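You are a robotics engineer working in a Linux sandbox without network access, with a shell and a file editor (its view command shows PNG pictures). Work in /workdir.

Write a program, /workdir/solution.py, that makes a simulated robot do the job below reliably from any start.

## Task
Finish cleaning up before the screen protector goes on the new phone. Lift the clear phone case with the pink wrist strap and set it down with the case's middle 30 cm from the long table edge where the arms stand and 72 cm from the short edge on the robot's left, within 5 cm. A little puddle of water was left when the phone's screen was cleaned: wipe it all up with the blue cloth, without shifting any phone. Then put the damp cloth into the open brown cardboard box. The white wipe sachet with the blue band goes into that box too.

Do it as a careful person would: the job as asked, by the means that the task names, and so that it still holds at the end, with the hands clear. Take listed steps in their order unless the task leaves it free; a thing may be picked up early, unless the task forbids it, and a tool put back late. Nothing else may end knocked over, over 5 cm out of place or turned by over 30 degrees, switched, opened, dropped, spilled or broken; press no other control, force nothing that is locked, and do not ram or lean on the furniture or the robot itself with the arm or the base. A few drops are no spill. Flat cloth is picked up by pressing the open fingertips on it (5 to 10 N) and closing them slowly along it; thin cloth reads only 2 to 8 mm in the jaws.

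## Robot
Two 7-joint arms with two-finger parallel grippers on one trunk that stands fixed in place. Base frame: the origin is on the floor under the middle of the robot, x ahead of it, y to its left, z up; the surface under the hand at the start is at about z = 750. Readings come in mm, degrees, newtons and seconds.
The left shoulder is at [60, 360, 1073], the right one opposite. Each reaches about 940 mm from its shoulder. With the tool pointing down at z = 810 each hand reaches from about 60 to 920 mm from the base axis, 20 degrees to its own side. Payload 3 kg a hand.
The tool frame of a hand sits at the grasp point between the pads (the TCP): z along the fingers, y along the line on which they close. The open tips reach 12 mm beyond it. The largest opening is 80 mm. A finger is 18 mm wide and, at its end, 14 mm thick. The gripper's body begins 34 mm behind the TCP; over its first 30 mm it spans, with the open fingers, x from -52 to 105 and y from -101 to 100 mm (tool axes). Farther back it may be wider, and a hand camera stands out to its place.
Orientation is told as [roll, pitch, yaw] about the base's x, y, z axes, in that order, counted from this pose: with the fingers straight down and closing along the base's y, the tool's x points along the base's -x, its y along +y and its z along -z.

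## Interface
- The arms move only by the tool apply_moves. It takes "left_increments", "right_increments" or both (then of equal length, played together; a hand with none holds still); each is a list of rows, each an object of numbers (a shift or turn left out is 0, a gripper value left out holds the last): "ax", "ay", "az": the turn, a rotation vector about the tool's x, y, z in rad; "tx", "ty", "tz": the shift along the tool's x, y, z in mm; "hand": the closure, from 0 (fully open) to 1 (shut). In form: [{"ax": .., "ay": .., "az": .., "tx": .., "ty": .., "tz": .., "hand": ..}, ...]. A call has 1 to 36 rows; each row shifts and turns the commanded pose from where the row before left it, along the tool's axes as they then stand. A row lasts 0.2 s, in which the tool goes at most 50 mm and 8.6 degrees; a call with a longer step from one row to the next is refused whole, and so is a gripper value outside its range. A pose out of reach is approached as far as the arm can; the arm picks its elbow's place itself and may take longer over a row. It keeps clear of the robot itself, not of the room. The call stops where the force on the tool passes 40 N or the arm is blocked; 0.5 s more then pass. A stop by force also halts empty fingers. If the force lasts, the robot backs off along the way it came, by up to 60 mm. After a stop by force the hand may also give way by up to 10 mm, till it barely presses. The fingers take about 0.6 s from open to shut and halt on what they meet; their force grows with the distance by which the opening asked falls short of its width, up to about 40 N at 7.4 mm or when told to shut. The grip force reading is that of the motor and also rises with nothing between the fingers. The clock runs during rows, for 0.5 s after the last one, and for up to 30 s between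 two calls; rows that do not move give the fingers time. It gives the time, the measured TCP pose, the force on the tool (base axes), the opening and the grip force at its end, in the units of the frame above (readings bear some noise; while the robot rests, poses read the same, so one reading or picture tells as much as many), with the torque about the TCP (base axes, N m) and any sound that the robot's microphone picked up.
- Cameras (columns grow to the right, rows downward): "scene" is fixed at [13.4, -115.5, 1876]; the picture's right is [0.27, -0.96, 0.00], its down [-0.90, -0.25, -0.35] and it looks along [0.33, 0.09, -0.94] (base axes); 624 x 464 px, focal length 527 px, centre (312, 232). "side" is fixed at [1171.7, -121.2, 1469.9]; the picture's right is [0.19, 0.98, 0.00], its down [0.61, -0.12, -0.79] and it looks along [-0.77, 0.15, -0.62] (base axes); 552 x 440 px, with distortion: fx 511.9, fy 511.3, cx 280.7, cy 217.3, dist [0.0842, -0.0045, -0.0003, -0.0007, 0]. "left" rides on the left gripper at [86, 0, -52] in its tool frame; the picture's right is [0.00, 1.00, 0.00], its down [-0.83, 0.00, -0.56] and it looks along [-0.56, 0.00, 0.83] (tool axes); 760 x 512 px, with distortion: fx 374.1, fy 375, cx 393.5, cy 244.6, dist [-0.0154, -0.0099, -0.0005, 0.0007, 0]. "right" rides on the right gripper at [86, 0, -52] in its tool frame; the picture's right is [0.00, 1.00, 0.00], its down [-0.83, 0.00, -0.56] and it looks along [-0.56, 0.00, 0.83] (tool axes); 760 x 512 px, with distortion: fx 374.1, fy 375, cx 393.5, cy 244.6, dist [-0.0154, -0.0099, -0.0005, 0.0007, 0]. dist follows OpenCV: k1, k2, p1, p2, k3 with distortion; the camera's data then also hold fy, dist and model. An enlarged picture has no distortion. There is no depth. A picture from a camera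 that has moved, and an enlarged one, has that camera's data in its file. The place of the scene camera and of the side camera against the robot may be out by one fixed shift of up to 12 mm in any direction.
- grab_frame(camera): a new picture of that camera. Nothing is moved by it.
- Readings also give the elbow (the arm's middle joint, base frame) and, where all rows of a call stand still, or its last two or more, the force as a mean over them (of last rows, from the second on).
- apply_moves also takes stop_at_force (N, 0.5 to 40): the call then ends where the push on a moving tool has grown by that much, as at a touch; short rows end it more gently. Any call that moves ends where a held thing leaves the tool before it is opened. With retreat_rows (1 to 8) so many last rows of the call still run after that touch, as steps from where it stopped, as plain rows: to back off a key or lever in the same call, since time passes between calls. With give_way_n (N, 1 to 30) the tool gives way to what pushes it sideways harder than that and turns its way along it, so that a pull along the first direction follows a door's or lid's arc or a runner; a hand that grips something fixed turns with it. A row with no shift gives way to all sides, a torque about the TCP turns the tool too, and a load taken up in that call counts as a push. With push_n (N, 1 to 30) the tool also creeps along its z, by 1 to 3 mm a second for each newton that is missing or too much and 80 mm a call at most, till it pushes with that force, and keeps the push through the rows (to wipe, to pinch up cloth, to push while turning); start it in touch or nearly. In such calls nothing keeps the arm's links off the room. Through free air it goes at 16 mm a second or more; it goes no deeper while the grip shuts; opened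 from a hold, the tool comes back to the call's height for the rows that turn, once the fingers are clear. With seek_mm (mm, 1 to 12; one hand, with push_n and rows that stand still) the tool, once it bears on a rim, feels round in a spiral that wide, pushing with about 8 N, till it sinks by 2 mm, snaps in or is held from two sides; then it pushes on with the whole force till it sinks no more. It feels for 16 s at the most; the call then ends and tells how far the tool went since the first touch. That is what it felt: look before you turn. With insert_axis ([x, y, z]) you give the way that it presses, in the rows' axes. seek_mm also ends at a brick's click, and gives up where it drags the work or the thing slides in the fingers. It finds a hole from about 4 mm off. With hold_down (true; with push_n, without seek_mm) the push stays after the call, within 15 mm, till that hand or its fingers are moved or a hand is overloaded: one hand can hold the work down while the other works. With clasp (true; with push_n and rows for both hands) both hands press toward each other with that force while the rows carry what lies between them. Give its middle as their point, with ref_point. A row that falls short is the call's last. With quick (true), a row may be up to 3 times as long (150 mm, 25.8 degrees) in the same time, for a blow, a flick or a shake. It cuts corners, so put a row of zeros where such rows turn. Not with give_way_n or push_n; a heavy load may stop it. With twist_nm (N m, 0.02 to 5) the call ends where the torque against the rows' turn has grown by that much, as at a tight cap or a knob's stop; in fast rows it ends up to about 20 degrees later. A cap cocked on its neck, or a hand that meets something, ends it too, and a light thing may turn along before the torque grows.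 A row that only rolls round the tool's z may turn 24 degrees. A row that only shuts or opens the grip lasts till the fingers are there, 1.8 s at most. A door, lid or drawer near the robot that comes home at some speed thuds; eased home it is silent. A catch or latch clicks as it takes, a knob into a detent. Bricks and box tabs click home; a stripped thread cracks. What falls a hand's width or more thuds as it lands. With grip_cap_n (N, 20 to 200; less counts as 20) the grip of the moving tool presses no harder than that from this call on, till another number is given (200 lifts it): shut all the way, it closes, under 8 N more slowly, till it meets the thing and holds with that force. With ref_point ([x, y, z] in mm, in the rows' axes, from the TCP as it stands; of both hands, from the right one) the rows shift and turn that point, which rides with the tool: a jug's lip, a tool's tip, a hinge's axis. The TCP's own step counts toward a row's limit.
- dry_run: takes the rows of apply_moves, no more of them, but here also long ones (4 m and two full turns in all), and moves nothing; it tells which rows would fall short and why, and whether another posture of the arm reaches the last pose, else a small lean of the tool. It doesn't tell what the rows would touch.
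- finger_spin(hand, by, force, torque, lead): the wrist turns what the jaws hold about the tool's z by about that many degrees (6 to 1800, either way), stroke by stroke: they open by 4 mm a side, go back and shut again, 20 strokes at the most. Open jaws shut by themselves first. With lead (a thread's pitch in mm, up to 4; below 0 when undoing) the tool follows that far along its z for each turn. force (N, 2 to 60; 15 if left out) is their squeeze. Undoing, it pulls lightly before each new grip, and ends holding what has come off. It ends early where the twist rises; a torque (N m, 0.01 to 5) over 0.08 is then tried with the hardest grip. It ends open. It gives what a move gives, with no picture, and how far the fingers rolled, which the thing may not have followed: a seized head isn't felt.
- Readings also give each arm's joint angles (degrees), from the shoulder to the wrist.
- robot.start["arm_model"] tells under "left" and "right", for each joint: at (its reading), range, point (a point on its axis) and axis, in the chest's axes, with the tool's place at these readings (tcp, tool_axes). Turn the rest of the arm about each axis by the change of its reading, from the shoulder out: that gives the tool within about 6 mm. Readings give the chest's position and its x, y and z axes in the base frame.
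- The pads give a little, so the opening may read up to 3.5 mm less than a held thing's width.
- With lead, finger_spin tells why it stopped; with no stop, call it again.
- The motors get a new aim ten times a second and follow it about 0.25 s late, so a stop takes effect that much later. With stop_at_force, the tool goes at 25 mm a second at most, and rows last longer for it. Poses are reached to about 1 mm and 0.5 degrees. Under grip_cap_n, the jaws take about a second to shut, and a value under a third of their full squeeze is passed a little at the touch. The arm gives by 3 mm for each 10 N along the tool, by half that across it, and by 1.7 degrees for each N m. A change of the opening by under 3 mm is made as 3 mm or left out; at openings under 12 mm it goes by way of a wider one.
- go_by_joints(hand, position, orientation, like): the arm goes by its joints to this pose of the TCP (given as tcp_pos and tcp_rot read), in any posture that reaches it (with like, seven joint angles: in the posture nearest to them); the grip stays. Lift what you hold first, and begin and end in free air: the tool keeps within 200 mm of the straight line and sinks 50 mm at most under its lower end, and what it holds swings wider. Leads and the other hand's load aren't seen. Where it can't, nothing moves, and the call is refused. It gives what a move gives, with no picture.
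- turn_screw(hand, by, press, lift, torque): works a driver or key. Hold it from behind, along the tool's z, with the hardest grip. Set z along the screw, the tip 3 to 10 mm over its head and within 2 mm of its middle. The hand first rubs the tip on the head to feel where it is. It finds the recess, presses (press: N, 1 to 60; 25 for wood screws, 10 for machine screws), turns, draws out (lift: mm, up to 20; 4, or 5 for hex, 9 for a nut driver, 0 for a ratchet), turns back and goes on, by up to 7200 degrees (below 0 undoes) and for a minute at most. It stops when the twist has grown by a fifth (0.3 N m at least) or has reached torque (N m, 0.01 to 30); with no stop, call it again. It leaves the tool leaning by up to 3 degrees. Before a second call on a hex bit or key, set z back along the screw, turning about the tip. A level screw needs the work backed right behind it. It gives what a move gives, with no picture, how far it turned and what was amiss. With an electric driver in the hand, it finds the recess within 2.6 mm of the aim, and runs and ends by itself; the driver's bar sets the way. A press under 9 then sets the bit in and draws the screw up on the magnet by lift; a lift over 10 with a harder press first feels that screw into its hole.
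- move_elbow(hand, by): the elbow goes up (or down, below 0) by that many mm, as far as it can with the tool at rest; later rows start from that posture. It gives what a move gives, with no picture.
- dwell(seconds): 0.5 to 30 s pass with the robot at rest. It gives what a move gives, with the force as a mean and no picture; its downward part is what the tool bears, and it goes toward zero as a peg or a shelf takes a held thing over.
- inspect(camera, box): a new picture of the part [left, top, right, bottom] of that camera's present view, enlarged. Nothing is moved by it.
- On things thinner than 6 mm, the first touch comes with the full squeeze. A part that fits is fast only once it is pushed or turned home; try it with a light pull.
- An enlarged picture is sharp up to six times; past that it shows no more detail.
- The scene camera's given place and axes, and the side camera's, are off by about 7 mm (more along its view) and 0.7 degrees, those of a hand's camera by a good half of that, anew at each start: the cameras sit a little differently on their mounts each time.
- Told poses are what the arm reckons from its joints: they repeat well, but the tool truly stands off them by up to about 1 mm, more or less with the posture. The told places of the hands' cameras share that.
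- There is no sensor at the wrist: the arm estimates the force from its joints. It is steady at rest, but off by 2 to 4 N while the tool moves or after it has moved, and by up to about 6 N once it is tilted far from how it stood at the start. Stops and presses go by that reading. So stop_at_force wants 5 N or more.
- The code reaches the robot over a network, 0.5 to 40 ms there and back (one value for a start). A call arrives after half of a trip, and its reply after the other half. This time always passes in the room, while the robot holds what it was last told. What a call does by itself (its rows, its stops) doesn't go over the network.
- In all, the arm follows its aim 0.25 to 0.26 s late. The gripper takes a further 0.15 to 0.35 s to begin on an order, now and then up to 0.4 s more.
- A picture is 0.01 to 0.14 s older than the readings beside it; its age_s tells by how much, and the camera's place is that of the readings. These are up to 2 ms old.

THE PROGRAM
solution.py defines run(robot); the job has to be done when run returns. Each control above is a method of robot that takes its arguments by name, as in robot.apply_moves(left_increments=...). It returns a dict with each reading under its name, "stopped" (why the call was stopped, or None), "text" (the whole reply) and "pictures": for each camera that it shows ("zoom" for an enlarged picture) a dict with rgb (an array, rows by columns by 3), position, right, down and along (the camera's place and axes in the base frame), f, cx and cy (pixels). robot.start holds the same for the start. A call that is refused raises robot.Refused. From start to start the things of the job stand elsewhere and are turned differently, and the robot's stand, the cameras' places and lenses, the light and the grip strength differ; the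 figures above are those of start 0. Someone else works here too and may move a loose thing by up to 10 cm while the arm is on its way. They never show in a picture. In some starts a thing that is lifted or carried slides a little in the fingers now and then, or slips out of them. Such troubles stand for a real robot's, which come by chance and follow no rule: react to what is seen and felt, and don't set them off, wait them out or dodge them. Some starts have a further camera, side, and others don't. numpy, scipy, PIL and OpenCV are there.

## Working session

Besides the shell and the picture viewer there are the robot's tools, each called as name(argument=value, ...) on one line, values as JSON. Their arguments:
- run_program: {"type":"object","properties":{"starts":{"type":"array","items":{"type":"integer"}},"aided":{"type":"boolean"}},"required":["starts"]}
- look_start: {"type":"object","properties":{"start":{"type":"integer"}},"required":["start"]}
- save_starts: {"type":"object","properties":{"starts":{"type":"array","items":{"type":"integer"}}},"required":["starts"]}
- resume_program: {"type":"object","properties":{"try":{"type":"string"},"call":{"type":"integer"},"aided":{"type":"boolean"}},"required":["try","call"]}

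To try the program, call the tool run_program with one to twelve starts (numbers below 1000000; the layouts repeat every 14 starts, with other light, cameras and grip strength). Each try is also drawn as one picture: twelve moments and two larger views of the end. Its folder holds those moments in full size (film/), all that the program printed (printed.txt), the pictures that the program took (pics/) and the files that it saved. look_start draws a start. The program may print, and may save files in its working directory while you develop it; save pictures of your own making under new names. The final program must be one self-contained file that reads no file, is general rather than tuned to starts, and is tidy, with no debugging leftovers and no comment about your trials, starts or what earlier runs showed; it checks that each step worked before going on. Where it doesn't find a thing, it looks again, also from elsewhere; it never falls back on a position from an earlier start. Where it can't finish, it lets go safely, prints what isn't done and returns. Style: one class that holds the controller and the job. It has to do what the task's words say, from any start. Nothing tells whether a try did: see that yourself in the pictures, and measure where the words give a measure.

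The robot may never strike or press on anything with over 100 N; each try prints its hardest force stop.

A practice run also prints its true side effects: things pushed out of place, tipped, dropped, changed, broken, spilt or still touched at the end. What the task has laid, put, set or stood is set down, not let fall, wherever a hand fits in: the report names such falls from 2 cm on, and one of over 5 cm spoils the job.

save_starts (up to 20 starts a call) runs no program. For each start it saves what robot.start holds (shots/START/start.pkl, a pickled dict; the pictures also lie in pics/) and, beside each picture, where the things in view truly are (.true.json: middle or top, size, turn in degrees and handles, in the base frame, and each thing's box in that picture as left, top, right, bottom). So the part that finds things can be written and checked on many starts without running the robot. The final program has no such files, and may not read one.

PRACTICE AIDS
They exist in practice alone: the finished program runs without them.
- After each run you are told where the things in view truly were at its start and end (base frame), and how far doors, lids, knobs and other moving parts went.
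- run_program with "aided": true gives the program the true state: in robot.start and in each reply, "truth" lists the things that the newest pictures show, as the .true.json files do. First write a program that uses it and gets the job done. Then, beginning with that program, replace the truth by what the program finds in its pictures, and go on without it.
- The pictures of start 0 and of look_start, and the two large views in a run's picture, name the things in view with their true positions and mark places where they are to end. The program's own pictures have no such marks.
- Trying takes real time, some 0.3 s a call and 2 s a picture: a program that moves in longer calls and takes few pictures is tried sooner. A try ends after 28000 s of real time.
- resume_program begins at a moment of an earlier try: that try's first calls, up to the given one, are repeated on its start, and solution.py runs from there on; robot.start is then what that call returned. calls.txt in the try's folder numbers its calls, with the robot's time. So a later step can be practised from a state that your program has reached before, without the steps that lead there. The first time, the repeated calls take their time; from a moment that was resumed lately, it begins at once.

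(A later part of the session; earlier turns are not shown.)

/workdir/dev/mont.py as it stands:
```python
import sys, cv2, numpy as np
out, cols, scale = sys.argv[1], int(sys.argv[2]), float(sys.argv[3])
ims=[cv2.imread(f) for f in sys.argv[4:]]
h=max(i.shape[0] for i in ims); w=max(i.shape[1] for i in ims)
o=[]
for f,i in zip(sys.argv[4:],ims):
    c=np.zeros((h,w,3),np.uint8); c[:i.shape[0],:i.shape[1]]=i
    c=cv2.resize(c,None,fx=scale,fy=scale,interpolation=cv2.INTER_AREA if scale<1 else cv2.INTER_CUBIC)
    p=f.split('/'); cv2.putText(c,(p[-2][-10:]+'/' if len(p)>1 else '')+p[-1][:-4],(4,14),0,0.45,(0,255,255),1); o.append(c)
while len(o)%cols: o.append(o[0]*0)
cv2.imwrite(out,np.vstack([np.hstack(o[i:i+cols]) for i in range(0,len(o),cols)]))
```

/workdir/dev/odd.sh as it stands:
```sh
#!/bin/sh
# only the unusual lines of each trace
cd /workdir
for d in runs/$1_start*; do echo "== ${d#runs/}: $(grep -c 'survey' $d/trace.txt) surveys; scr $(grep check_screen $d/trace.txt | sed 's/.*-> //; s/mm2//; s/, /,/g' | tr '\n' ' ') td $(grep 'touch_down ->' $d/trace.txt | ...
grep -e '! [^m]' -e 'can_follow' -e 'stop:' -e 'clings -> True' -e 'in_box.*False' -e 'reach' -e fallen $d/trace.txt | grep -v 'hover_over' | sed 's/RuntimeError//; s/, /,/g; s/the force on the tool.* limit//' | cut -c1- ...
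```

run_program(starts=[430,444,428,429,431,432,433,434,435,437,439,440])

```text
start 430: the program ran to its end; ended at 327 s after 155 calls; force stops 0; side effects: none; picture: runs/045_start430/film.png
truly, at the start (base frame, mm): clear phone case middle [622.0, 284.0, 758.0], turned -133.0 degrees; clear middle patch top [550.0, -320.0, 750.0], turned -90.0 degrees; wet wipe sachet middle [277.0, 91.0, 751.0], turned 80.0 degrees; open cardboard box middle [513.0, -101.0, 815.0], turned 175.0 degrees; microfibre cloth middle [394.0, 268.0, 751.0], its own corners [[312.0, 338.0, 751.0], [324.0, 191.0, 751.0], [471.0, 199.0, 751.0], [459.0, 346.0, 751.0]], 100% lying open; new phone volume down key middle [483.0, 62.0, 756.0], slid to -0.0 (shut 0.0, open 1.0); new phone power key middle [462.0, 62.0, 756.0], slid to -0.0 (shut 0.0, open 1.0); paper sleeve middle [584.0, 319.0, 752.0]; screen protector middle [586.0, 304.0, 751.0], turned -170.0 degrees; backing film middle [590.0, 305.0, 751.0], turned -170.0 degrees; new phone middle [450.0, 100.0, 755.0], turned -90.0 degrees; strap collar middle [697.0, 208.0, 756.0], turned to -0.8 degrees (shut -95.0, open 95.0)
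truly, at the end (base frame, mm): clear phone case middle [548.0, -325.0, 756.0], turned -70.0 degrees; clear middle patch top [550.0, -320.0, 750.0], turned -90.0 degrees; wet wipe sachet middle [523.0, -76.0, 778.0], turned 18.0 degrees; open cardboard box middle [513.0, -101.0, 815.0], turned 175.0 degrees; microfibre cloth middle [515.0, -100.0, 769.0], its own corners [[555.0, -77.0, 757.0], [476.0, -66.0, 756.0], [473.0, -66.0, 757.0], [562.0, -119.0, 761.0]], 32% lying open; clear wrapper middle [483.0, -633.0, 752.0]; star card middle [409.0, -563.0, 751.0], turned -90.0 degrees; square card middle [350.0, -658.0, 750.0], turned -80.0 degrees; circle card middle [450.0, -553.0, 750.0], turned -90.0 degrees; trapezium card middle [386.0, -541.0, 750.0], turned -86.0 degrees; triangle card middle [469.0, -531.0, 751.0], turned -54.0 degrees; card holder middle [511.0, -507.0, 752.0], turned -92.0 degrees; spare card holder middle [531.0, -741.0, 751.0], turned 96.0 degrees
truly, parts that move: new phone volume down key slides from 0 (shut) to 1 (open) mm: -0 at the start, -0 to -0 on the way, -0 at the end; new phone power key slides from 0 (shut) to 1 (open) mm: -0 at the start, -0 to -0 on the way, -0 at the end; strap collar turns from -95 (shut) to 95 (open) degrees: -0.8 at the start, -3.6 to 95 on the way, 0.1 at the end; strap ring turns from -55 (shut) to 105 (open) degrees: 0.1 at the start, -15 to 76.6 on the way, 36.6 at the end; new phone volume up key slides from 0 (shut) to 1 (open) mm: -0 at the start, -0 to -0 on the way, -0 at the end
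All done.
table [254.6, 397.8, -0.5] clock 326.8

start 444: the program ran to its end; ended at 281 s after 140 calls; force stops 0; side effects: none; picture: runs/045_start444/film.png
truly, at the start (base frame, mm): clear phone case middle [622.0, 284.0, 758.0], turned -133.0 degrees; clear middle patch top [550.0, -320.0, 750.0], turned -90.0 degrees; wet wipe sachet middle [277.0, 91.0, 751.0], turned 80.0 degrees; open cardboard box middle [513.0, -101.0, 815.0], turned 175.0 degrees; microfibre cloth middle [394.0, 268.0, 751.0], its own corners [[312.0, 338.0, 751.0], [324.0, 191.0, 751.0], [471.0, 199.0, 751.0], [459.0, 346.0, 751.0]], 100% lying open; paper sleeve middle [584.0, 319.0, 752.0]; screen protector middle [586.0, 304.0, 751.0], turned -170.0 degrees; backing film middle [590.0, 305.0, 751.0], turned -170.0 degrees; new phone middle [450.0, 100.0, 755.0], turned -90.0 degrees; felt squeegee middle [809.0, -235.0, 753.0], turned -78.0 degrees; fitting tray middle [835.0, -70.0, 756.0], turned -2.0 degrees
truly, at the end (base frame, mm): clear phone case middle [524.0, -312.0, 756.0], turned 120.0 degrees; clear middle patch top [550.0, -320.0, 750.0], turned -90.0 degrees; wet wipe sachet middle [514.0, -100.0, 779.0], turned 25.0 degrees; open cardboard box middle [513.0, -101.0, 815.0], turned 175.0 degrees; microfibre cloth middle [516.0, -111.0, 766.0], its own corners [[584.0, -65.0, 757.0], [452.0, -81.0, 757.0], [472.0, -136.0, 756.0], [569.0, -126.0, 757.0]], 40% lying open; clear wrapper middle [483.0, -633.0, 752.0]; star card middle [409.0, -563.0, 751.0], turned -90.0 degrees; square card middle [350.0, -658.0, 750.0], turned -80.0 degrees; circle card middle [450.0, -553.0, 750.0], turned -90.0 degrees; trapezium card middle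 [386.0, -541.0, 750.0], turned -86.0 degrees; triangle card middle [469.0, -531.0, 751.0], turned -54.0 degrees; card holder middle [511.0, -507.0, 752.0], turned -92.0 degrees; spare card holder middle [531.0, -741.0, 751.0], turned 96.0 degrees
truly, parts that move: strap collar turns from -95 (shut) to 95 (open) degrees: -0.8 at the start, -7 to 95 on the way, 0.1 at the end; strap ring turns from -55 (shut) to 105 (open) degrees: 0.1 at the start, 0.1 to 76.8 on the way, 41.7 at the end; new phone volume down key slides from 0 (shut) to 1 (open) mm: -0 at the start, -0 to -0 on the way, -0 at the end; new phone volume up key slides from 0 (shut) to 1 (open) mm: -0 at the start, -0 to -0 on the way, -0 at the end; new phone power key slides from 0 (shut) to 1 (open) mm: -0 at the start, -0 to -0 on the way, -0 at the end
All done.
table [251.7, 404.8, -0.5] clock 280.6

start 428: the program ran to its end; ended at 282 s after 135 calls; force stops 0; side effects: none; picture: runs/045_start428/film.png
truly, at the start (base frame, mm): clear phone case middle [572.0, 234.0, 758.0], turned -133.0 degrees; clear middle patch top [500.0, -370.0, 750.0], turned -90.0 degrees; wet wipe sachet middle [291.0, -172.0, 751.0], turned 104.0 degrees; open cardboard box middle [542.0, -120.0, 815.0], turned -178.0 degrees; microfibre cloth middle [344.0, 218.0, 751.0], its own corners [[262.0, 288.0, 751.0], [274.0, 141.0, 751.0], [421.0, 149.0, 751.0], [409.0, 296.0, 751.0]], 100% lying open; felt squeegee middle [759.0, -285.0, 753.0], turned -78.0 degrees; strap ring middle [640.0, 175.0, 756.0], turned to 0.1 degrees (shut -55.0, open 105.0); screen protector middle [536.0, 254.0, 751.0], turned -170.0 degrees; strap collar middle [647.0, 158.0, 756.0], turned to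 -0.8 degrees (shut -95.0, open 95.0); backing film middle [540.0, 255.0, 751.0], turned -170.0 degrees; paper sleeve middle [534.0, 269.0, 752.0]; wrist strap middle [643.0, 103.0, 754.0]
truly, at the end (base frame, mm): clear phone case middle [499.0, -376.0, 756.0], turned -110.0 degrees; clear middle patch top [500.0, -370.0, 750.0], turned -90.0 degrees; wet wipe sachet middle [541.0, -119.0, 773.0], turned 121.0 degrees; open cardboard box middle [542.0, -120.0, 815.0], turned -178.0 degrees; microfibre cloth middle [532.0, -121.0, 763.0], its own corners [[606.0, -101.0, 756.0], [466.0, -121.0, 758.0], [466.0, -154.0, 757.0], [596.0, -138.0, 757.0]], 37% lying open; circle card middle [400.0, -603.0, 750.0], turned -90.0 degrees; clear wrapper middle [433.0, -683.0, 752.0]; triangle card middle [419.0, -581.0, 751.0], turned -54.0 degrees; star card middle [359.0, -613.0, 751.0], turned -90.0 degrees; card holder middle [461.0, -557.0, 752.0], turned -92.0 degrees; trapezium card middle [336.0, -591.0, 750.0], turned -86.0 degrees; square card middle [300.0, -708.0, 750.0], turned -80.0 degrees
truly, parts that move: strap ring turns from -55 (shut) to 105 (open) degrees: 0.1 at the start, -0.4 to 76.2 on the way, 38.3 at the end; strap collar turns from -95 (shut) to 95 (open) degrees: -0.8 at the start, -4.3 to 95 on the way, 0.1 at the end; new phone volume down key slides from 0 (shut) to 1 (open) mm: -0 at the start, -0 to -0 on the way, -0 at the end; new phone volume up key slides from 0 (shut) to 1 (open) mm: -0 at the start, -0 to -0 on the way, -0 at the end; new phone power key slides from 0 (shut) to 1 (open) mm: -0 at the start, -0 to -0 on the way, -0 at the end
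All done.
table [204.4, 347.2, -0.5] clock 281.7

start 429: the program ran to its end; ended at 380 s after 169 calls; force stops 0; side effects: none; picture: runs/045_start429/film.png
truly, at the start (base frame, mm): clear phone case middle [572.0, 234.0, 758.0], turned -133.0 degrees; clear middle patch top [500.0, -370.0, 750.0], turned -90.0 degrees; wet wipe sachet middle [431.0, -66.0, 751.0], turned -8.0 degrees; open cardboard box middle [573.0, -120.0, 815.0], turned -90.0 degrees; microfibre cloth middle [344.0, 218.0, 751.0], its own corners [[262.0, 288.0, 751.0], [274.0, 141.0, 751.0], [421.0, 149.0, 751.0], [409.0, 296.0, 751.0]], 100% lying open; felt squeegee middle [759.0, -285.0, 753.0], turned -78.0 degrees; fitting tray middle [785.0, -120.0, 756.0], turned -2.0 degrees; paper sleeve middle [534.0, 269.0, 752.0]; screen protector middle [536.0, 254.0, 751.0], turned -170.0 degrees; backing film middle [540.0, 255.0, 751.0], turned -170.0 degrees; strap ring middle [640.0, 175.0, 756.0], turned to 0.1 degrees (shut -55.0, open 105.0); strap collar middle [647.0, 158.0, 756.0], turned to -0.8 degrees (shut -95.0, open 95.0)
truly, at the end (base frame, mm): clear phone case middle [497.0, -376.0, 756.0], turned -110.0 degrees; clear middle patch top [500.0, -370.0, 750.0], turned -90.0 degrees; wet wipe sachet middle [567.0, -121.0, 778.0], turned -33.0 degrees; open cardboard box middle [573.0, -120.0, 815.0], turned -90.0 degrees; microfibre cloth middle [576.0, -118.0, 765.0], its own corners [[547.0, -41.0, 757.0], [527.0, -154.0, 756.0], [595.0, -170.0, 757.0], [594.0, -61.0, 760.0]], 36% lying open; circle card middle [400.0, -603.0, 750.0], turned -90.0 degrees; clear wrapper middle [433.0, -683.0, 752.0]; triangle card middle [419.0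, -581.0, 751.0], turned -54.0 degrees; star card middle [359.0, -613.0, 751.0], turned -90.0 degrees; card holder middle [461.0, -557.0, 752.0], turned -92.0 degrees; trapezium card middle [336.0, -591.0, 750.0], turned -86.0 degrees; square card middle [300.0, -708.0, 750.0], turned -80.0 degrees
truly, parts that move: strap ring turns from -55 (shut) to 105 (open) degrees: 0.1 at the start, 0 to 76.5 on the way, 40.7 at the end; strap collar turns from -95 (shut) to 95 (open) degrees: -0.8 at the start, -4.7 to 95 on the way, 0.1 at the end; new phone volume up key slides from 0 (shut) to 1 (open) mm: -0 at the start, -0 to -0 on the way, -0 at the end; new phone volume down key slides from 0 (shut) to 1 (open) mm: -0 at the start, -0 to -0 on the way, -0 at the end; new phone power key slides from 0 (shut) to 1 (open) mm: -0 at the start, -0 to -0 on the way, -0 at the end
All done.
table [202.4, 347.2, -0.5] clock 379.6

start 431: the program ran to its end; ended at 420 s after 198 calls; force stops 0; side effects: none; picture: runs/045_start431/film.png
truly, at the start (base frame, mm): clear phone case middle [622.0, 234.0, 758.0], turned -133.0 degrees; clear middle patch top [550.0, -370.0, 750.0], turned -90.0 degrees; wet wipe sachet middle [465.0, -164.0, 751.0], turned 124.0 degrees; open cardboard box middle [623.0, -120.0, 815.0], turned -90.0 degrees; microfibre cloth middle [394.0, 218.0, 751.0], its own corners [[312.0, 288.0, 751.0], [324.0, 141.0, 751.0], [471.0, 149.0, 751.0], [459.0, 296.0, 751.0]], 100% lying open; screen protector middle [586.0, 254.0, 751.0], turned -170.0 degrees; backing film middle [590.0, 255.0, 751.0], turned -170.0 degrees; paper sleeve middle [584.0, 269.0, 752.0]; strap collar middle [697.0, 158.0, 756.0], turned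 to -0.8 degrees (shut -95.0, open 95.0)
truly, at the end (base frame, mm): clear phone case middle [552.0, -375.0, 756.0], turned 60.0 degrees; clear middle patch top [550.0, -370.0, 750.0], turned -90.0 degrees; wet wipe sachet middle [624.0, -121.0, 782.0], turned 85.0 degrees; open cardboard box middle [623.0, -120.0, 815.0], turned -90.0 degrees; microfibre cloth middle [625.0, -123.0, 765.0], its own corners [[595.0, -77.0, 760.0], [621.0, -191.0, 757.0], [643.0, -189.0, 757.0], [642.0, -73.0, 758.0]], 34% lying open; star card middle [409.0, -613.0, 751.0], turned -90.0 degrees; trapezium card middle [386.0, -591.0, 750.0], turned -86.0 degrees; circle card middle [450.0, -603.0, 750.0], turned -90.0 degrees; triangle card middle [469.0, -581.0, 751.0], turned -54.0 degrees; clear wrapper middle [483.0, -683.0, 752.0]; square card middle [350.0, -708.0, 750.0], turned -80.0 degrees; card holder middle [511.0, -557.0, 752.0], turned -92.0 degrees
truly, parts that move: strap collar turns from -95 (shut) to 95 (open) degrees: -0.8 at the start, -1.3 to 95 on the way, 0.1 at the end; strap ring turns from -55 (shut) to 105 (open) degrees: 0.1 at the start, -18.2 to 36.7 on the way, 36.7 at the end; new phone power key slides from 0 (shut) to 1 (open) mm: -0 at the start, -0 to -0 on the way, -0 at the end; new phone volume down key slides from 0 (shut) to 1 (open) mm: -0 at the start, -0 to -0 on the way, -0 at the end; new phone volume up key slides from 0 (shut) to 1 (open) mm: -0 at the start, -0 to -0 on the way, -0 at the end
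All done.
table [258.4, 348.7, -0.5] clock 420.3

start 432: the program ran to its end; ended at 386 s after 187 calls; force stops 0; side effects: none; picture: runs/045_start432/film.png
truly, at the start (base frame, mm): clear phone case middle [622.0, 234.0, 758.0], turned -133.0 degrees; clear middle patch top [550.0, -370.0, 750.0], turned -90.0 degrees; wet wipe sachet middle [376.0, -163.0, 751.0], turned -157.0 degrees; open cardboard box middle [595.0, -132.0, 815.0], turned -88.0 degrees; microfibre cloth middle [394.0, 218.0, 751.0], its own corners [[312.0, 289.0, 751.0], [324.0, 141.0, 751.0], [471.0, 149.0, 751.0], [459.0, 296.0, 751.0]], 100% lying open; screen protector middle [586.0, 254.0, 751.0], turned -170.0 degrees; backing film middle [590.0, 255.0, 751.0], turned -170.0 degrees; new phone middle [450.0, 50.0, 755.0], turned -90.0 degrees; new phone volume up key middle [498.0, 12.0, 756.0], slid to -0.0 (shut 0.0, open 1.0); paper sleeve middle [584.0, 269.0, 752.0]; new phone volume down key middle [483.0, 12.0, 756.0], slid to -0.0 (shut 0.0, open 1.0); strap collar middle [697.0, 158.0, 756.0], turned to -0.8 degrees (shut -95.0, open 95.0); wrist strap middle [693.0, 103.0, 754.0]; new phone power key middle [462.0, 12.0, 756.0], slid to -0.0 (shut 0.0, open 1.0)
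truly, at the end (base frame, mm): clear phone case middle [538.0, -368.0, 755.0], turned -99.0 degrees; clear middle patch top [550.0, -370.0, 750.0], turned -90.0 degrees; wet wipe sachet middle [593.0, -131.0, 771.0], turned -115.0 degrees; open cardboard box middle [595.0, -132.0, 815.0], turned -88.0 degrees; microfibre cloth middle [583.0, -133.0, 762.0], its own corners [[543.0, -107.0, 757.0], [586.0, -191.0, 756.0], [626.0, -199.0, 757.0], [609.0, -56.0, 757.0]], 51% lying open; star card middle [410.0, -613.0, 751.0], turned -90.0 degrees; trapezium card middle [386.0, -591.0, 750.0], turned -85.0 degrees; circle card middle [450.0, -603.0, 750.0], turned -90.0 degrees; triangle card middle [470.0, -581.0, 751.0], turned -54.0 degrees; clear wrapper middle [483.0, -683.0, 752.0]; square card middle [350.0, -708.0, 750.0], turned -80.0 degrees; card holder middle [512.0, -557.0, 752.0], turned -92.0 degrees
truly, parts that move: new phone volume up key slides from 0 (shut) to 1 (open) mm: -0 at the start, -0 to -0 on the way, -0 at the end; new phone volume down key slides from 0 (shut) to 1 (open) mm: -0 at the start, -0 to -0 on the way, -0 at the end; strap collar turns from -95 (shut) to 95 (open) degrees: -0.8 at the start, -12.6 to 95 on the way, -12.6 at the end; new phone power key slides from 0 (shut) to 1 (open) mm: -0 at the start, -0 to -0 on the way, -0 at the end; strap ring turns from -55 (shut) to 105 (open) degrees: 0.1 at the start, -25.8 to 44.2 on the way, 21.8 at the end
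Trouble: the case slipped out of the fingers
Trouble: the case slipped out of the fingers
All done.
table [251.4, 352.8, -0.5] clock 385.8

start 433: the program ran to its end; ended at 297 s after 138 calls; force stops 0; side effects: none; picture: runs/045_start433/film.png
truly, at the start (base frame, mm): clear phone case middle [622.0, 334.0, 758.0], turned -133.0 degrees; clear middle patch top [550.0, -270.0, 750.0], turned -90.0 degrees; wet wipe sachet middle [363.0, -49.0, 751.0], turned 151.0 degrees; open cardboard box middle [623.0, -20.0, 815.0], turned -90.0 degrees; microfibre cloth middle [394.0, 318.0, 751.0], its own corners [[312.0, 388.0, 751.0], [324.0, 241.0, 751.0], [471.0, 249.0, 751.0], [459.0, 396.0, 751.0]], 100% lying open; new phone middle [450.0, 150.0, 755.0], turned -90.0 degrees
truly, at the end (base frame, mm): clear phone case middle [546.0, -274.0, 756.0], turned 120.0 degrees; clear middle patch top [550.0, -270.0, 750.0], turned -90.0 degrees; wet wipe sachet middle [619.0, -22.0, 770.0], turned 151.0 degrees; open cardboard box middle [623.0, -20.0, 815.0], turned -90.0 degrees; microfibre cloth middle [608.0, -3.0, 764.0], its own corners [[570.0, 36.0, 757.0], [592.0, -54.0, 760.0], [599.0, -55.0, 757.0], [616.0, 13.0, 758.0]], 38% lying open; square card middle [350.0, -608.0, 750.0], turned -80.0 degrees; clear wrapper middle [483.0, -583.0, 752.0]; star card middle [409.0, -513.0, 751.0], turned -90.0 degrees; circle card middle [450.0, -503.0, 750.0], turned -90.0 degrees; spare card holder middle [531.0, -691.0, 751.0], turned 96.0 degrees; trapezium card middle [386.0, -491.0, 750.0], turned -86.0 degrees; triangle card middle [469.0, -481.0, 751.0], turned -54.0 degrees
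truly, parts that move: strap collar turns from -95 (shut) to 95 (open) degrees: -0.8 at the start, -6.9 to 95 on the way, 0.1 at the end; strap ring turns from -55 (shut) to 105 (open) degrees: 0.1 at the start, -0.1 to 76.4 on the way, 42.4 at the end; new phone volume up key slides from 0 (shut) to 1 (open) mm: -0 at the start, -0 to -0 on the way, -0 at the end; new phone volume down key slides from 0 (shut) to 1 (open) mm: -0 at the start, -0 to -0 on the way, -0 at the end; new phone power key slides from 0 (shut) to 1 (open) mm: -0 at the start, -0 to -0 on the way, -0 at the end
All done.
table [252.8, 447.8, -0.5] clock 296.9

start 434: the program ran to its end; ended at 303 s after 154 calls; force stops 0; side effects: none; picture: runs/045_start434/film.png
truly, at the start (base frame, mm): clear phone case middle [572.0, 334.0, 758.0], turned -133.0 degrees; clear middle patch top [500.0, -270.0, 750.0], turned -90.0 degrees; wet wipe sachet middle [282.0, -119.0, 751.0], turned -116.0 degrees; open cardboard box middle [573.0, -20.0, 815.0], turned -90.0 degrees; microfibre cloth middle [344.0, 318.0, 751.0], its own corners [[262.0, 388.0, 751.0], [274.0, 241.0, 751.0], [421.0, 249.0, 751.0], [409.0, 396.0, 751.0]], 100% lying open; screen protector middle [536.0, 354.0, 751.0], turned -170.0 degrees; paper sleeve middle [534.0, 369.0, 752.0]; backing film middle [540.0, 355.0, 751.0], turned -170.0 degrees; strap collar middle [647.0, 258.0, 756.0], turned to -0.8 degrees (shut -95.0, open 95.0); wrist strap middle [643.0, 203.0, 754.0]; new phone middle [400.0, 150.0, 755.0], turned -90.0 degrees
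truly, at the end (base frame, mm): clear phone case middle [494.0, -273.0, 756.0], turned 90.0 degrees; clear middle patch top [500.0, -270.0, 750.0], turned -90.0 degrees; wet wipe sachet middle [567.0, -19.0, 776.0], turned -92.0 degrees; open cardboard box middle [573.0, -20.0, 815.0], turned -90.0 degrees; microfibre cloth middle [584.0, -25.0, 767.0], its own corners [[580.0, 25.0, 757.0], [560.0, -77.0, 759.0], [609.0, -91.0, 757.0], [607.0, 28.0, 756.0]], 39% lying open; clear wrapper middle [433.0, -583.0, 752.0]; spare card holder middle [481.0, -691.0, 751.0], turned 96.0 degrees; square card middle [300.0, -608.0, 750.0], turned -80.0 degrees; star card middle [359.0, -513.0, 751.0], turned -90.0 degrees; circle card middle [400.0, -503.0, 750.0], turned -90.0 degrees; triangle card middle [419.0, -481.0, 751.0], turned -54.0 degrees; trapezium card middle [336.0, -491.0, 750.0], turned -86.0 degrees
truly, parts that move: strap collar turns from -95 (shut) to 95 (open) degrees: -0.8 at the start, -4.6 to 93.6 on the way, -0.7 at the end; strap ring turns from -55 (shut) to 105 (open) degrees: 0.1 at the start, -1.9 to 75.6 on the way, 39.2 at the end; new phone volume down key slides from 0 (shut) to 1 (open) mm: -0 at the start, -0 to -0 on the way, -0 at the end; new phone volume up key slides from 0 (shut) to 1 (open) mm: -0 at the start, -0 to -0 on the way, -0 at the end; new phone power key slides from 0 (shut) to 1 (open) mm: -0 at the start, -0 to -0 on the way, -0 at the end
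All done.
table [198.9, 448.6, -0.2] clock 302.9

start 435: the program ran to its end; ended at 309 s after 150 calls; force stops 0; side effects: none; picture: runs/045_start435/film.png
truly, at the start (base frame, mm): clear phone case middle [572.0, 234.0, 758.0], turned -133.0 degrees; clear middle patch top [500.0, -370.0, 750.0], turned -90.0 degrees; wet wipe sachet middle [259.0, -184.0, 751.0], turned 93.0 degrees; open cardboard box middle [573.0, -120.0, 815.0], turned -90.0 degrees; microfibre cloth middle [344.0, 218.0, 751.0], its own corners [[262.0, 288.0, 751.0], [274.0, 141.0, 751.0], [421.0, 149.0, 751.0], [409.0, 296.0, 751.0]], 100% lying open; screen protector middle [536.0, 254.0, 751.0], turned -170.0 degrees; backing film middle [540.0, 255.0, 751.0], turned -170.0 degrees; paper sleeve middle [534.0, 269.0, 752.0]; strap collar middle [647.0, 158.0, 756.0], turned to -0.8 degrees (shut -95.0, open 95.0); wrist strap middle [643.0, 103.0, 754.0]
truly, at the end (base frame, mm): clear phone case middle [500.0, -369.0, 756.0], turned -80.0 degrees; clear middle patch top [500.0, -370.0, 750.0], turned -90.0 degrees; wet wipe sachet middle [570.0, -117.0, 782.0], turned 124.0 degrees; open cardboard box middle [573.0, -120.0, 815.0], turned -90.0 degrees; microfibre cloth middle [573.0, -127.0, 767.0], its own corners [[533.0, -55.0, 757.0], [552.0, -187.0, 757.0], [591.0, -140.0, 756.0], [594.0, -92.0, 757.0]], 36% lying open; circle card middle [400.0, -603.0, 750.0], turned -90.0 degrees; clear wrapper middle [433.0, -683.0, 752.0]; star card middle [359.0, -613.0, 751.0], turned -90.0 degrees; triangle card middle [419.0, -581.0, 751.0], turned -54.0 degrees; card holder middle [461.0, -557.0, 752.0], turned -92.0 degrees; trapezium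 card middle [336.0, -591.0, 750.0], turned -86.0 degrees; square card middle [300.0, -708.0, 750.0], turned -80.0 degrees
truly, parts that move: strap collar turns from -95 (shut) to 95 (open) degrees: -0.8 at the start, -2.7 to 91 on the way, 0.1 at the end; strap ring turns from -55 (shut) to 105 (open) degrees: 0.1 at the start, -1.3 to 74.8 on the way, 32.7 at the end; new phone volume up key slides from 0 (shut) to 1 (open) mm: -0 at the start, -0 to -0 on the way, -0 at the end; new phone volume down key slides from 0 (shut) to 1 (open) mm: -0 at the start, -0 to -0 on the way, -0 at the end; new phone power key slides from 0 (shut) to 1 (open) mm: -0 at the start, -0 to -0 on the way, -0 at the end
Trouble: the sachet has been moved
All done.
table [201.0, 352.0, 0.0] clock 308.6

start 437: the program ran to its end; ended at 295 s after 135 calls; force stops 0; side effects: none; picture: runs/045_start437/film.png
truly, at the start (base frame, mm): clear phone case middle [622.0, 284.0, 758.0], turned -133.0 degrees; clear middle patch top [550.0, -320.0, 750.0], turned -90.0 degrees; wet wipe sachet middle [316.0, -48.0, 751.0], turned -140.0 degrees; open cardboard box middle [601.0, -104.0, 815.0], turned 7.0 degrees; microfibre cloth middle [394.0, 268.0, 751.0], its own corners [[312.0, 338.0, 751.0], [324.0, 191.0, 751.0], [471.0, 199.0, 751.0], [459.0, 346.0, 751.0]], 100% lying open; felt squeegee middle [809.0, -235.0, 753.0], turned -78.0 degrees; paper sleeve middle [584.0, 319.0, 752.0]; screen protector middle [586.0, 304.0, 751.0], turned -170.0 degrees; backing film middle [590.0, 305.0, 751.0], turned -170.0 degrees; card holder middle [511.0, -507.0, 752.0], turned -92.0 degrees
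truly, at the end (base frame, mm): clear phone case middle [543.0, -314.0, 756.0], turned 110.0 degrees; clear middle patch top [550.0, -320.0, 750.0], turned -90.0 degrees; wet wipe sachet middle [603.0, -102.0, 775.0], turned -118.0 degrees; open cardboard box middle [601.0, -104.0, 815.0], turned 7.0 degrees; microfibre cloth middle [607.0, -117.0, 764.0], its own corners [[677.0, -77.0, 757.0], [539.0, -105.0, 756.0], [555.0, -130.0, 756.0], [660.0, -122.0, 761.0]], 38% lying open; clear wrapper middle [483.0, -633.0, 752.0]; star card middle [409.0, -563.0, 751.0], turned -90.0 degrees; square card middle [350.0, -658.0, 750.0], turned -80.0 degrees; circle card middle [450.0, -553.0, 750.0], turned -90.0 degrees; trapezium card middle [386.0, -541.0, 750.0], turned -86.0 degrees; triangle card middle [469.0, -531.0, 751.0], turned -54.0 degrees; card holder middle [511.0, -507.0, 752.0], turned -92.0 degrees
truly, parts that move: strap collar turns from -95 (shut) to 95 (open) degrees: -0.8 at the start, -8 to 95 on the way, 0.1 at the end; strap ring turns from -55 (shut) to 105 (open) degrees: 0.1 at the start, -5.5 to 78.5 on the way, 36 at the end; new phone volume up key slides from 0 (shut) to 1 (open) mm: -0 at the start, -0 to -0 on the way, -0 at the end; new phone volume down key slides from 0 (shut) to 1 (open) mm: -0 at the start, -0 to -0 on the way, -0 at the end; new phone power key slides from 0 (shut) to 1 (open) mm: -0 at the start, -0 to -0 on the way, -0 at the end
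All done.
table [250.0, 400.0, 0.0] clock 294.8

start 439: the program ran to its end; ended at 303 s after 142 calls; force stops 0; side effects: none; picture: runs/045_start439/film.png
truly, at the start (base frame, mm): clear phone case middle [622.0, 334.0, 758.0], turned -133.0 degrees; clear middle patch top [550.0, -270.0, 750.0], turned -90.0 degrees; wet wipe sachet middle [362.0, -218.0, 751.0], turned 89.0 degrees; open cardboard box middle [661.0, 21.0, 815.0], turned -93.0 degrees; microfibre cloth middle [394.0, 318.0, 751.0], its own corners [[312.0, 388.0, 751.0], [324.0, 241.0, 751.0], [471.0, 249.0, 751.0], [459.0, 396.0, 751.0]], 100% lying open; paper sleeve middle [584.0, 369.0, 752.0]; screen protector middle [586.0, 354.0, 751.0], turned -170.0 degrees; backing film middle [590.0, 355.0, 751.0], turned -170.0 degrees; felt squeegee middle [809.0, -185.0, 753.0], turned -78.0 degrees; new phone middle [450.0, 150.0, 755.0], turned -90.0 degrees; strap collar middle [697.0, 258.0, 756.0], turned to -0.8 degrees (shut -95.0, open 95.0); card holder middle [511.0, -457.0, 752.0], turned -92.0 degrees; wrist strap middle [693.0, 203.0, 754.0]
truly, at the end (base frame, mm): clear phone case middle [551.0, -268.0, 756.0], turned 30.0 degrees; clear middle patch top [550.0, -270.0, 750.0], turned -90.0 degrees; wet wipe sachet middle [661.0, 20.0, 778.0], turned 119.0 degrees; open cardboard box middle [661.0, 21.0, 815.0], turned -93.0 degrees; microfibre cloth middle [661.0, 17.0, 763.0], its own corners [[641.0, 67.0, 756.0], [622.0, -45.0, 757.0], [681.0, -47.0, 757.0], [651.0, 84.0, 757.0]], 37% lying open; square card middle [350.0, -608.0, 750.0], turned -80.0 degrees; clear wrapper middle [483.0, -583.0, 752.0]; star card middle [409.0,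 -513.0, 751.0], turned -90.0 degrees; circle card middle [450.0, -503.0, 750.0], turned -90.0 degrees; spare card holder middle [531.0, -691.0, 751.0], turned 96.0 degrees; trapezium card middle [386.0, -491.0, 750.0], turned -86.0 degrees; triangle card middle [469.0, -481.0, 751.0], turned -54.0 degrees
truly, parts that move: strap collar turns from -95 (shut) to 95 (open) degrees: -0.8 at the start, -0.9 to 95 on the way, 0.1 at the end; strap ring turns from -55 (shut) to 105 (open) degrees: 0.1 at the start, -5.8 to 65 on the way, 37.5 at the end; new phone volume down key slides from 0 (shut) to 1 (open) mm: -0 at the start, -0 to -0 on the way, -0 at the end; new phone volume up key slides from 0 (shut) to 1 (open) mm: -0 at the start, -0 to -0 on the way, -0 at the end; new phone power key slides from 0 (shut) to 1 (open) mm: -0 at the start, -0 to -0 on the way, -0 at the end
All done.
table [252.0, 449.0, 0.0] clock 303.4

start 440: the program ran to its end; ended at 295 s after 137 calls; force stops 0; side effects: none; picture: runs/045_start440/film.png
truly, at the start (base frame, mm): clear phone case middle [572.0, 334.0, 758.0], turned -133.0 degrees; clear middle patch top [500.0, -270.0, 750.0], turned -90.0 degrees; wet wipe sachet middle [348.0, -186.0, 751.0], turned -109.0 degrees; open cardboard box middle [561.0, -24.0, 815.0], turned -12.0 degrees; microfibre cloth middle [344.0, 318.0, 751.0], its own corners [[262.0, 388.0, 751.0], [274.0, 241.0, 751.0], [421.0, 249.0, 751.0], [409.0, 396.0, 751.0]], 100% lying open; screen protector middle [536.0, 354.0, 751.0], turned -170.0 degrees; paper sleeve middle [534.0, 369.0, 752.0]; backing film middle [540.0, 355.0, 751.0], turned -170.0 degrees; strap collar middle [647.0, 258.0, 756.0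], turned to -0.8 degrees (shut -95.0, open 95.0); wrist strap middle [643.0, 203.0, 754.0]; new phone middle [400.0, 150.0, 755.0], turned -90.0 degrees; new phone volume up key middle [448.0, 112.0, 756.0], slid to -0.0 (shut 0.0, open 1.0); new phone volume down key middle [433.0, 112.0, 756.0], slid to -0.0 (shut 0.0, open 1.0); new phone power key middle [412.0, 112.0, 756.0], slid to -0.0 (shut 0.0, open 1.0)
truly, at the end (base frame, mm): clear phone case middle [497.0, -281.0, 756.0], turned -70.0 degrees; clear middle patch top [500.0, -270.0, 750.0], turned -90.0 degrees; wet wipe sachet middle [560.0, -25.0, 774.0], turned -74.0 degrees; open cardboard box middle [561.0, -24.0, 815.0], turned -12.0 degrees; microfibre cloth middle [554.0, -18.0, 765.0], its own corners [[624.0, -5.0, 756.0], [519.0, 3.0, 756.0], [496.0, -17.0, 757.0], [604.0, -47.0, 758.0]], 39% lying open; clear wrapper middle [433.0, -583.0, 752.0]; spare card holder middle [481.0, -691.0, 751.0], turned 96.0 degrees; square card middle [300.0, -608.0, 750.0], turned -80.0 degrees; star card middle [359.0, -513.0, 751.0], turned -90.0 degrees; circle card middle [400.0, -503.0, 750.0], turned -90.0 degrees; triangle card middle [419.0, -481.0, 751.0], turned -54.0 degrees; trapezium card middle [336.0, -491.0, 750.0], turned -86.0 degrees
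truly, parts that move: strap collar turns from -95 (shut) to 95 (open) degrees: -0.8 at the start, -9 to 94.9 on the way, -0 at the end; new phone volume up key slides from 0 (shut) to 1 (open) mm: -0 at the start, -0 to -0 on the way, -0 at the end; new phone volume down key slides from 0 (shut) to 1 (open) mm: -0 at the start, -0 to -0 on the way, -0 at the end; new phone power key slides from 0 (shut) to 1 (open) mm: -0 at the start, -0 to -0 on the way, -0 at the end; strap ring turns from -55 (shut) to 105 (open) degrees: 0.1 at the start, 0.1 to 43.3 on the way, 43.3 at the end
All done.
table [200.9, 454.2, -0.5] clock 295.0
```

```bash
cd /workdir && ls runs | tail -15 && dev/odd.sh 045 | head -120 && python3 dev/mont.py view/m1.png 4 0.75 runs/045_start*/final.png
```

```text
042_start436
043_start402
044_start402
045_start428
045_start429
045_start430
045_start431
045_start432
045_start433
045_start434
045_start435
045_start437
045_start439
045_start440
045_start444
== 045_start428: 1 surveys; scr 2422 [397.4,50.9,-1.6]  0 [400.4,48.9,0.4]   td 762.8 763.0 763.7 773.4 762.1  open 1.1 2.1 49.1 
== 045_start429: 1 surveys; scr 2445 [400.7,49.5,-0.1]  741 [396.7,50.5,0.4]  0 [401.7,49.5,-0.1]   td 763.2 763.2 763.8 776.9 774.5 767.4 762.3  open 1.1 2.7 54.1 
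== 045_start430: 1 surveys; scr 2377 [448.0,103.9,-0.4]  0 [449.0,103.9,-0.4]   td 763.4 764.4 762.5 764.9 764.0 775.5 762.8  open 1.2 1.0 5.2 54.0 
== 045_start431: 1 surveys; scr 2089 [450.6,46.2,0.4]  1178 [454.6,58.2,4.4]  0 [449.6,46.2,0.9]   td 765.5 766.8 763.6 764.9 763.2 775.4 773.1 766.6 762.1  open 1.4 1.4 2.4 49.0 
== 045_start432: 1 surveys; scr 2290 [451.4,56.9,0.4]  0 [451.4,56.9,-0.1]   td 764.5 764.9 763.8 763.7 768.0 762.0 763.3 773.4 762.6  open 1.4 1.4 1.4 1.4 2.2 49.0 
114 ! play ('the case slipped out of the fingers') {'left': ([408.3,628.6,1173.8],79.7),'right': ([390.4,-289.3,908.5],0.0)}
145 ! play ('the case slipped out of the fingers') {'left': ([408.3,628.5,1173.8],79.7),'right': ([399.0,-266.4,922.4],0.0)}
== 045_start433: 1 surveys; scr 2552 [446.7,146.0,-0.7]  0 [447.7,148.0,-0.2]   td 762.5 762.7 763.8 777.5 762.4  open 1.3 8.0 54.0 
== 045_start434: 1 surveys; scr 2516 [399.7,147.6,-0.0]  0 [400.7,149.6,-0.0]   td 764.4 767.9 763.8 773.5 762.4  open 1.1 2.2 49.2 
== 045_start435: 1 surveys; scr 2287 [399.9,49.8,0.5]  0 [399.9,49.8,0.5]   td 762.8 764.4 763.7 773.8 762.2  open 1.2 2.5 49.0 
236 ! hover ('the sachet has been moved') 
== 045_start437: 1 surveys; scr 2240 [449.7,106.4,1.1]  0 [450.7,105.4,0.6]   td 762.5 763.7 763.8 773.6 762.1  open 0.8 2.4 48.8 
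== 045_start439: 1 surveys; scr 1759 [450.3,147.3,1.0]  0 [450.3,148.3,1.0]   td 764.2 764.8 762.6 772.3 762.2  open 1.4 2.4 49.1 
== 045_start440: 1 surveys; scr 2476 [399.8,149.3,-0.1]  0 [398.8,149.3,-0.6]   td 764.7 764.9 763.4 773.3 762.4  open 1.3 2.2 49.1 
== 045_start444: 1 surveys; scr 1330 [449.6,98.6,0.5]  0 [449.6,98.6,0.5]   td 762.7 763.0 764.2 774.9 762.9  open 1.0 2.6 54.1 
```

View /workdir/view/m1.png

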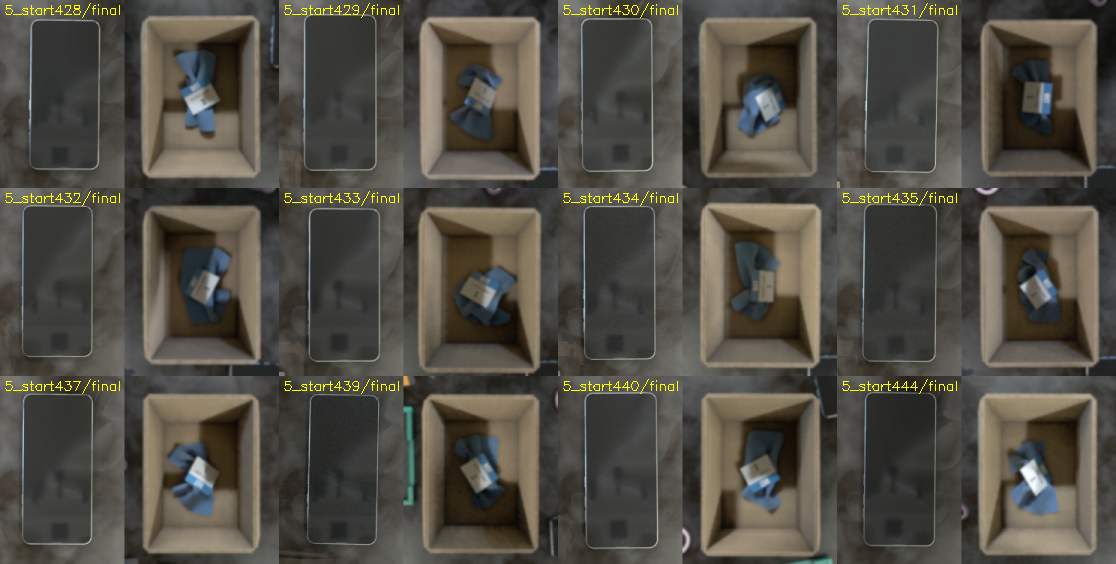

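```bash
cd /workdir && python3 dev/mont.py view/m2.png 1 1.0 runs/045_start429/screens.png runs/045_start431/screens.png; cat dev/t25* | head -50; wc -l src/*.py
```

```text
import sys,re; sys.path.insert(0,'dev')
from off import *
c=make(); tiles=[]
for d in sys.argv[1:]:
    tr=open(d+'/trace.txt').read()
    m=re.findall(r'check_screen -> \d+mm2 (\[.*?\])',tr)
    if not m: continue
    ph=np.array(json.loads(m[-1])); ph[2]=c.wrap(ph[2],180)
    fs=sorted(glob.glob(d+'/pics/*_left.png')); z=sorted(glob.glob(d+'/pics/*_zoom.png'))[-1]
    f=[x for x in fs if x<z][-1]
    v=c.top_view(pic(c,f),ph,(115,85),751,0.9); 
    im=np.clip(255*(v['rgb']/130)**0.7,0,255).astype(np.uint8)[...,::-1].copy()
    cv2.putText(im,d[5:].replace('_start','/'),(2,12),0,0.4,(0,255,255),1); tiles.append(im)
n=7
while len(tiles)%n: tiles.append(tiles[0]*0)
cv2.imwrite('view/m1.png',np.vstack([np.hstack(tiles[i:i+n]) for i in range(0,len(tiles),n)]))
  235 src/a_head.py
  216 src/b_motion.py
  413 src/c_vision.py
  578 src/d_job.py
 1442 total
```

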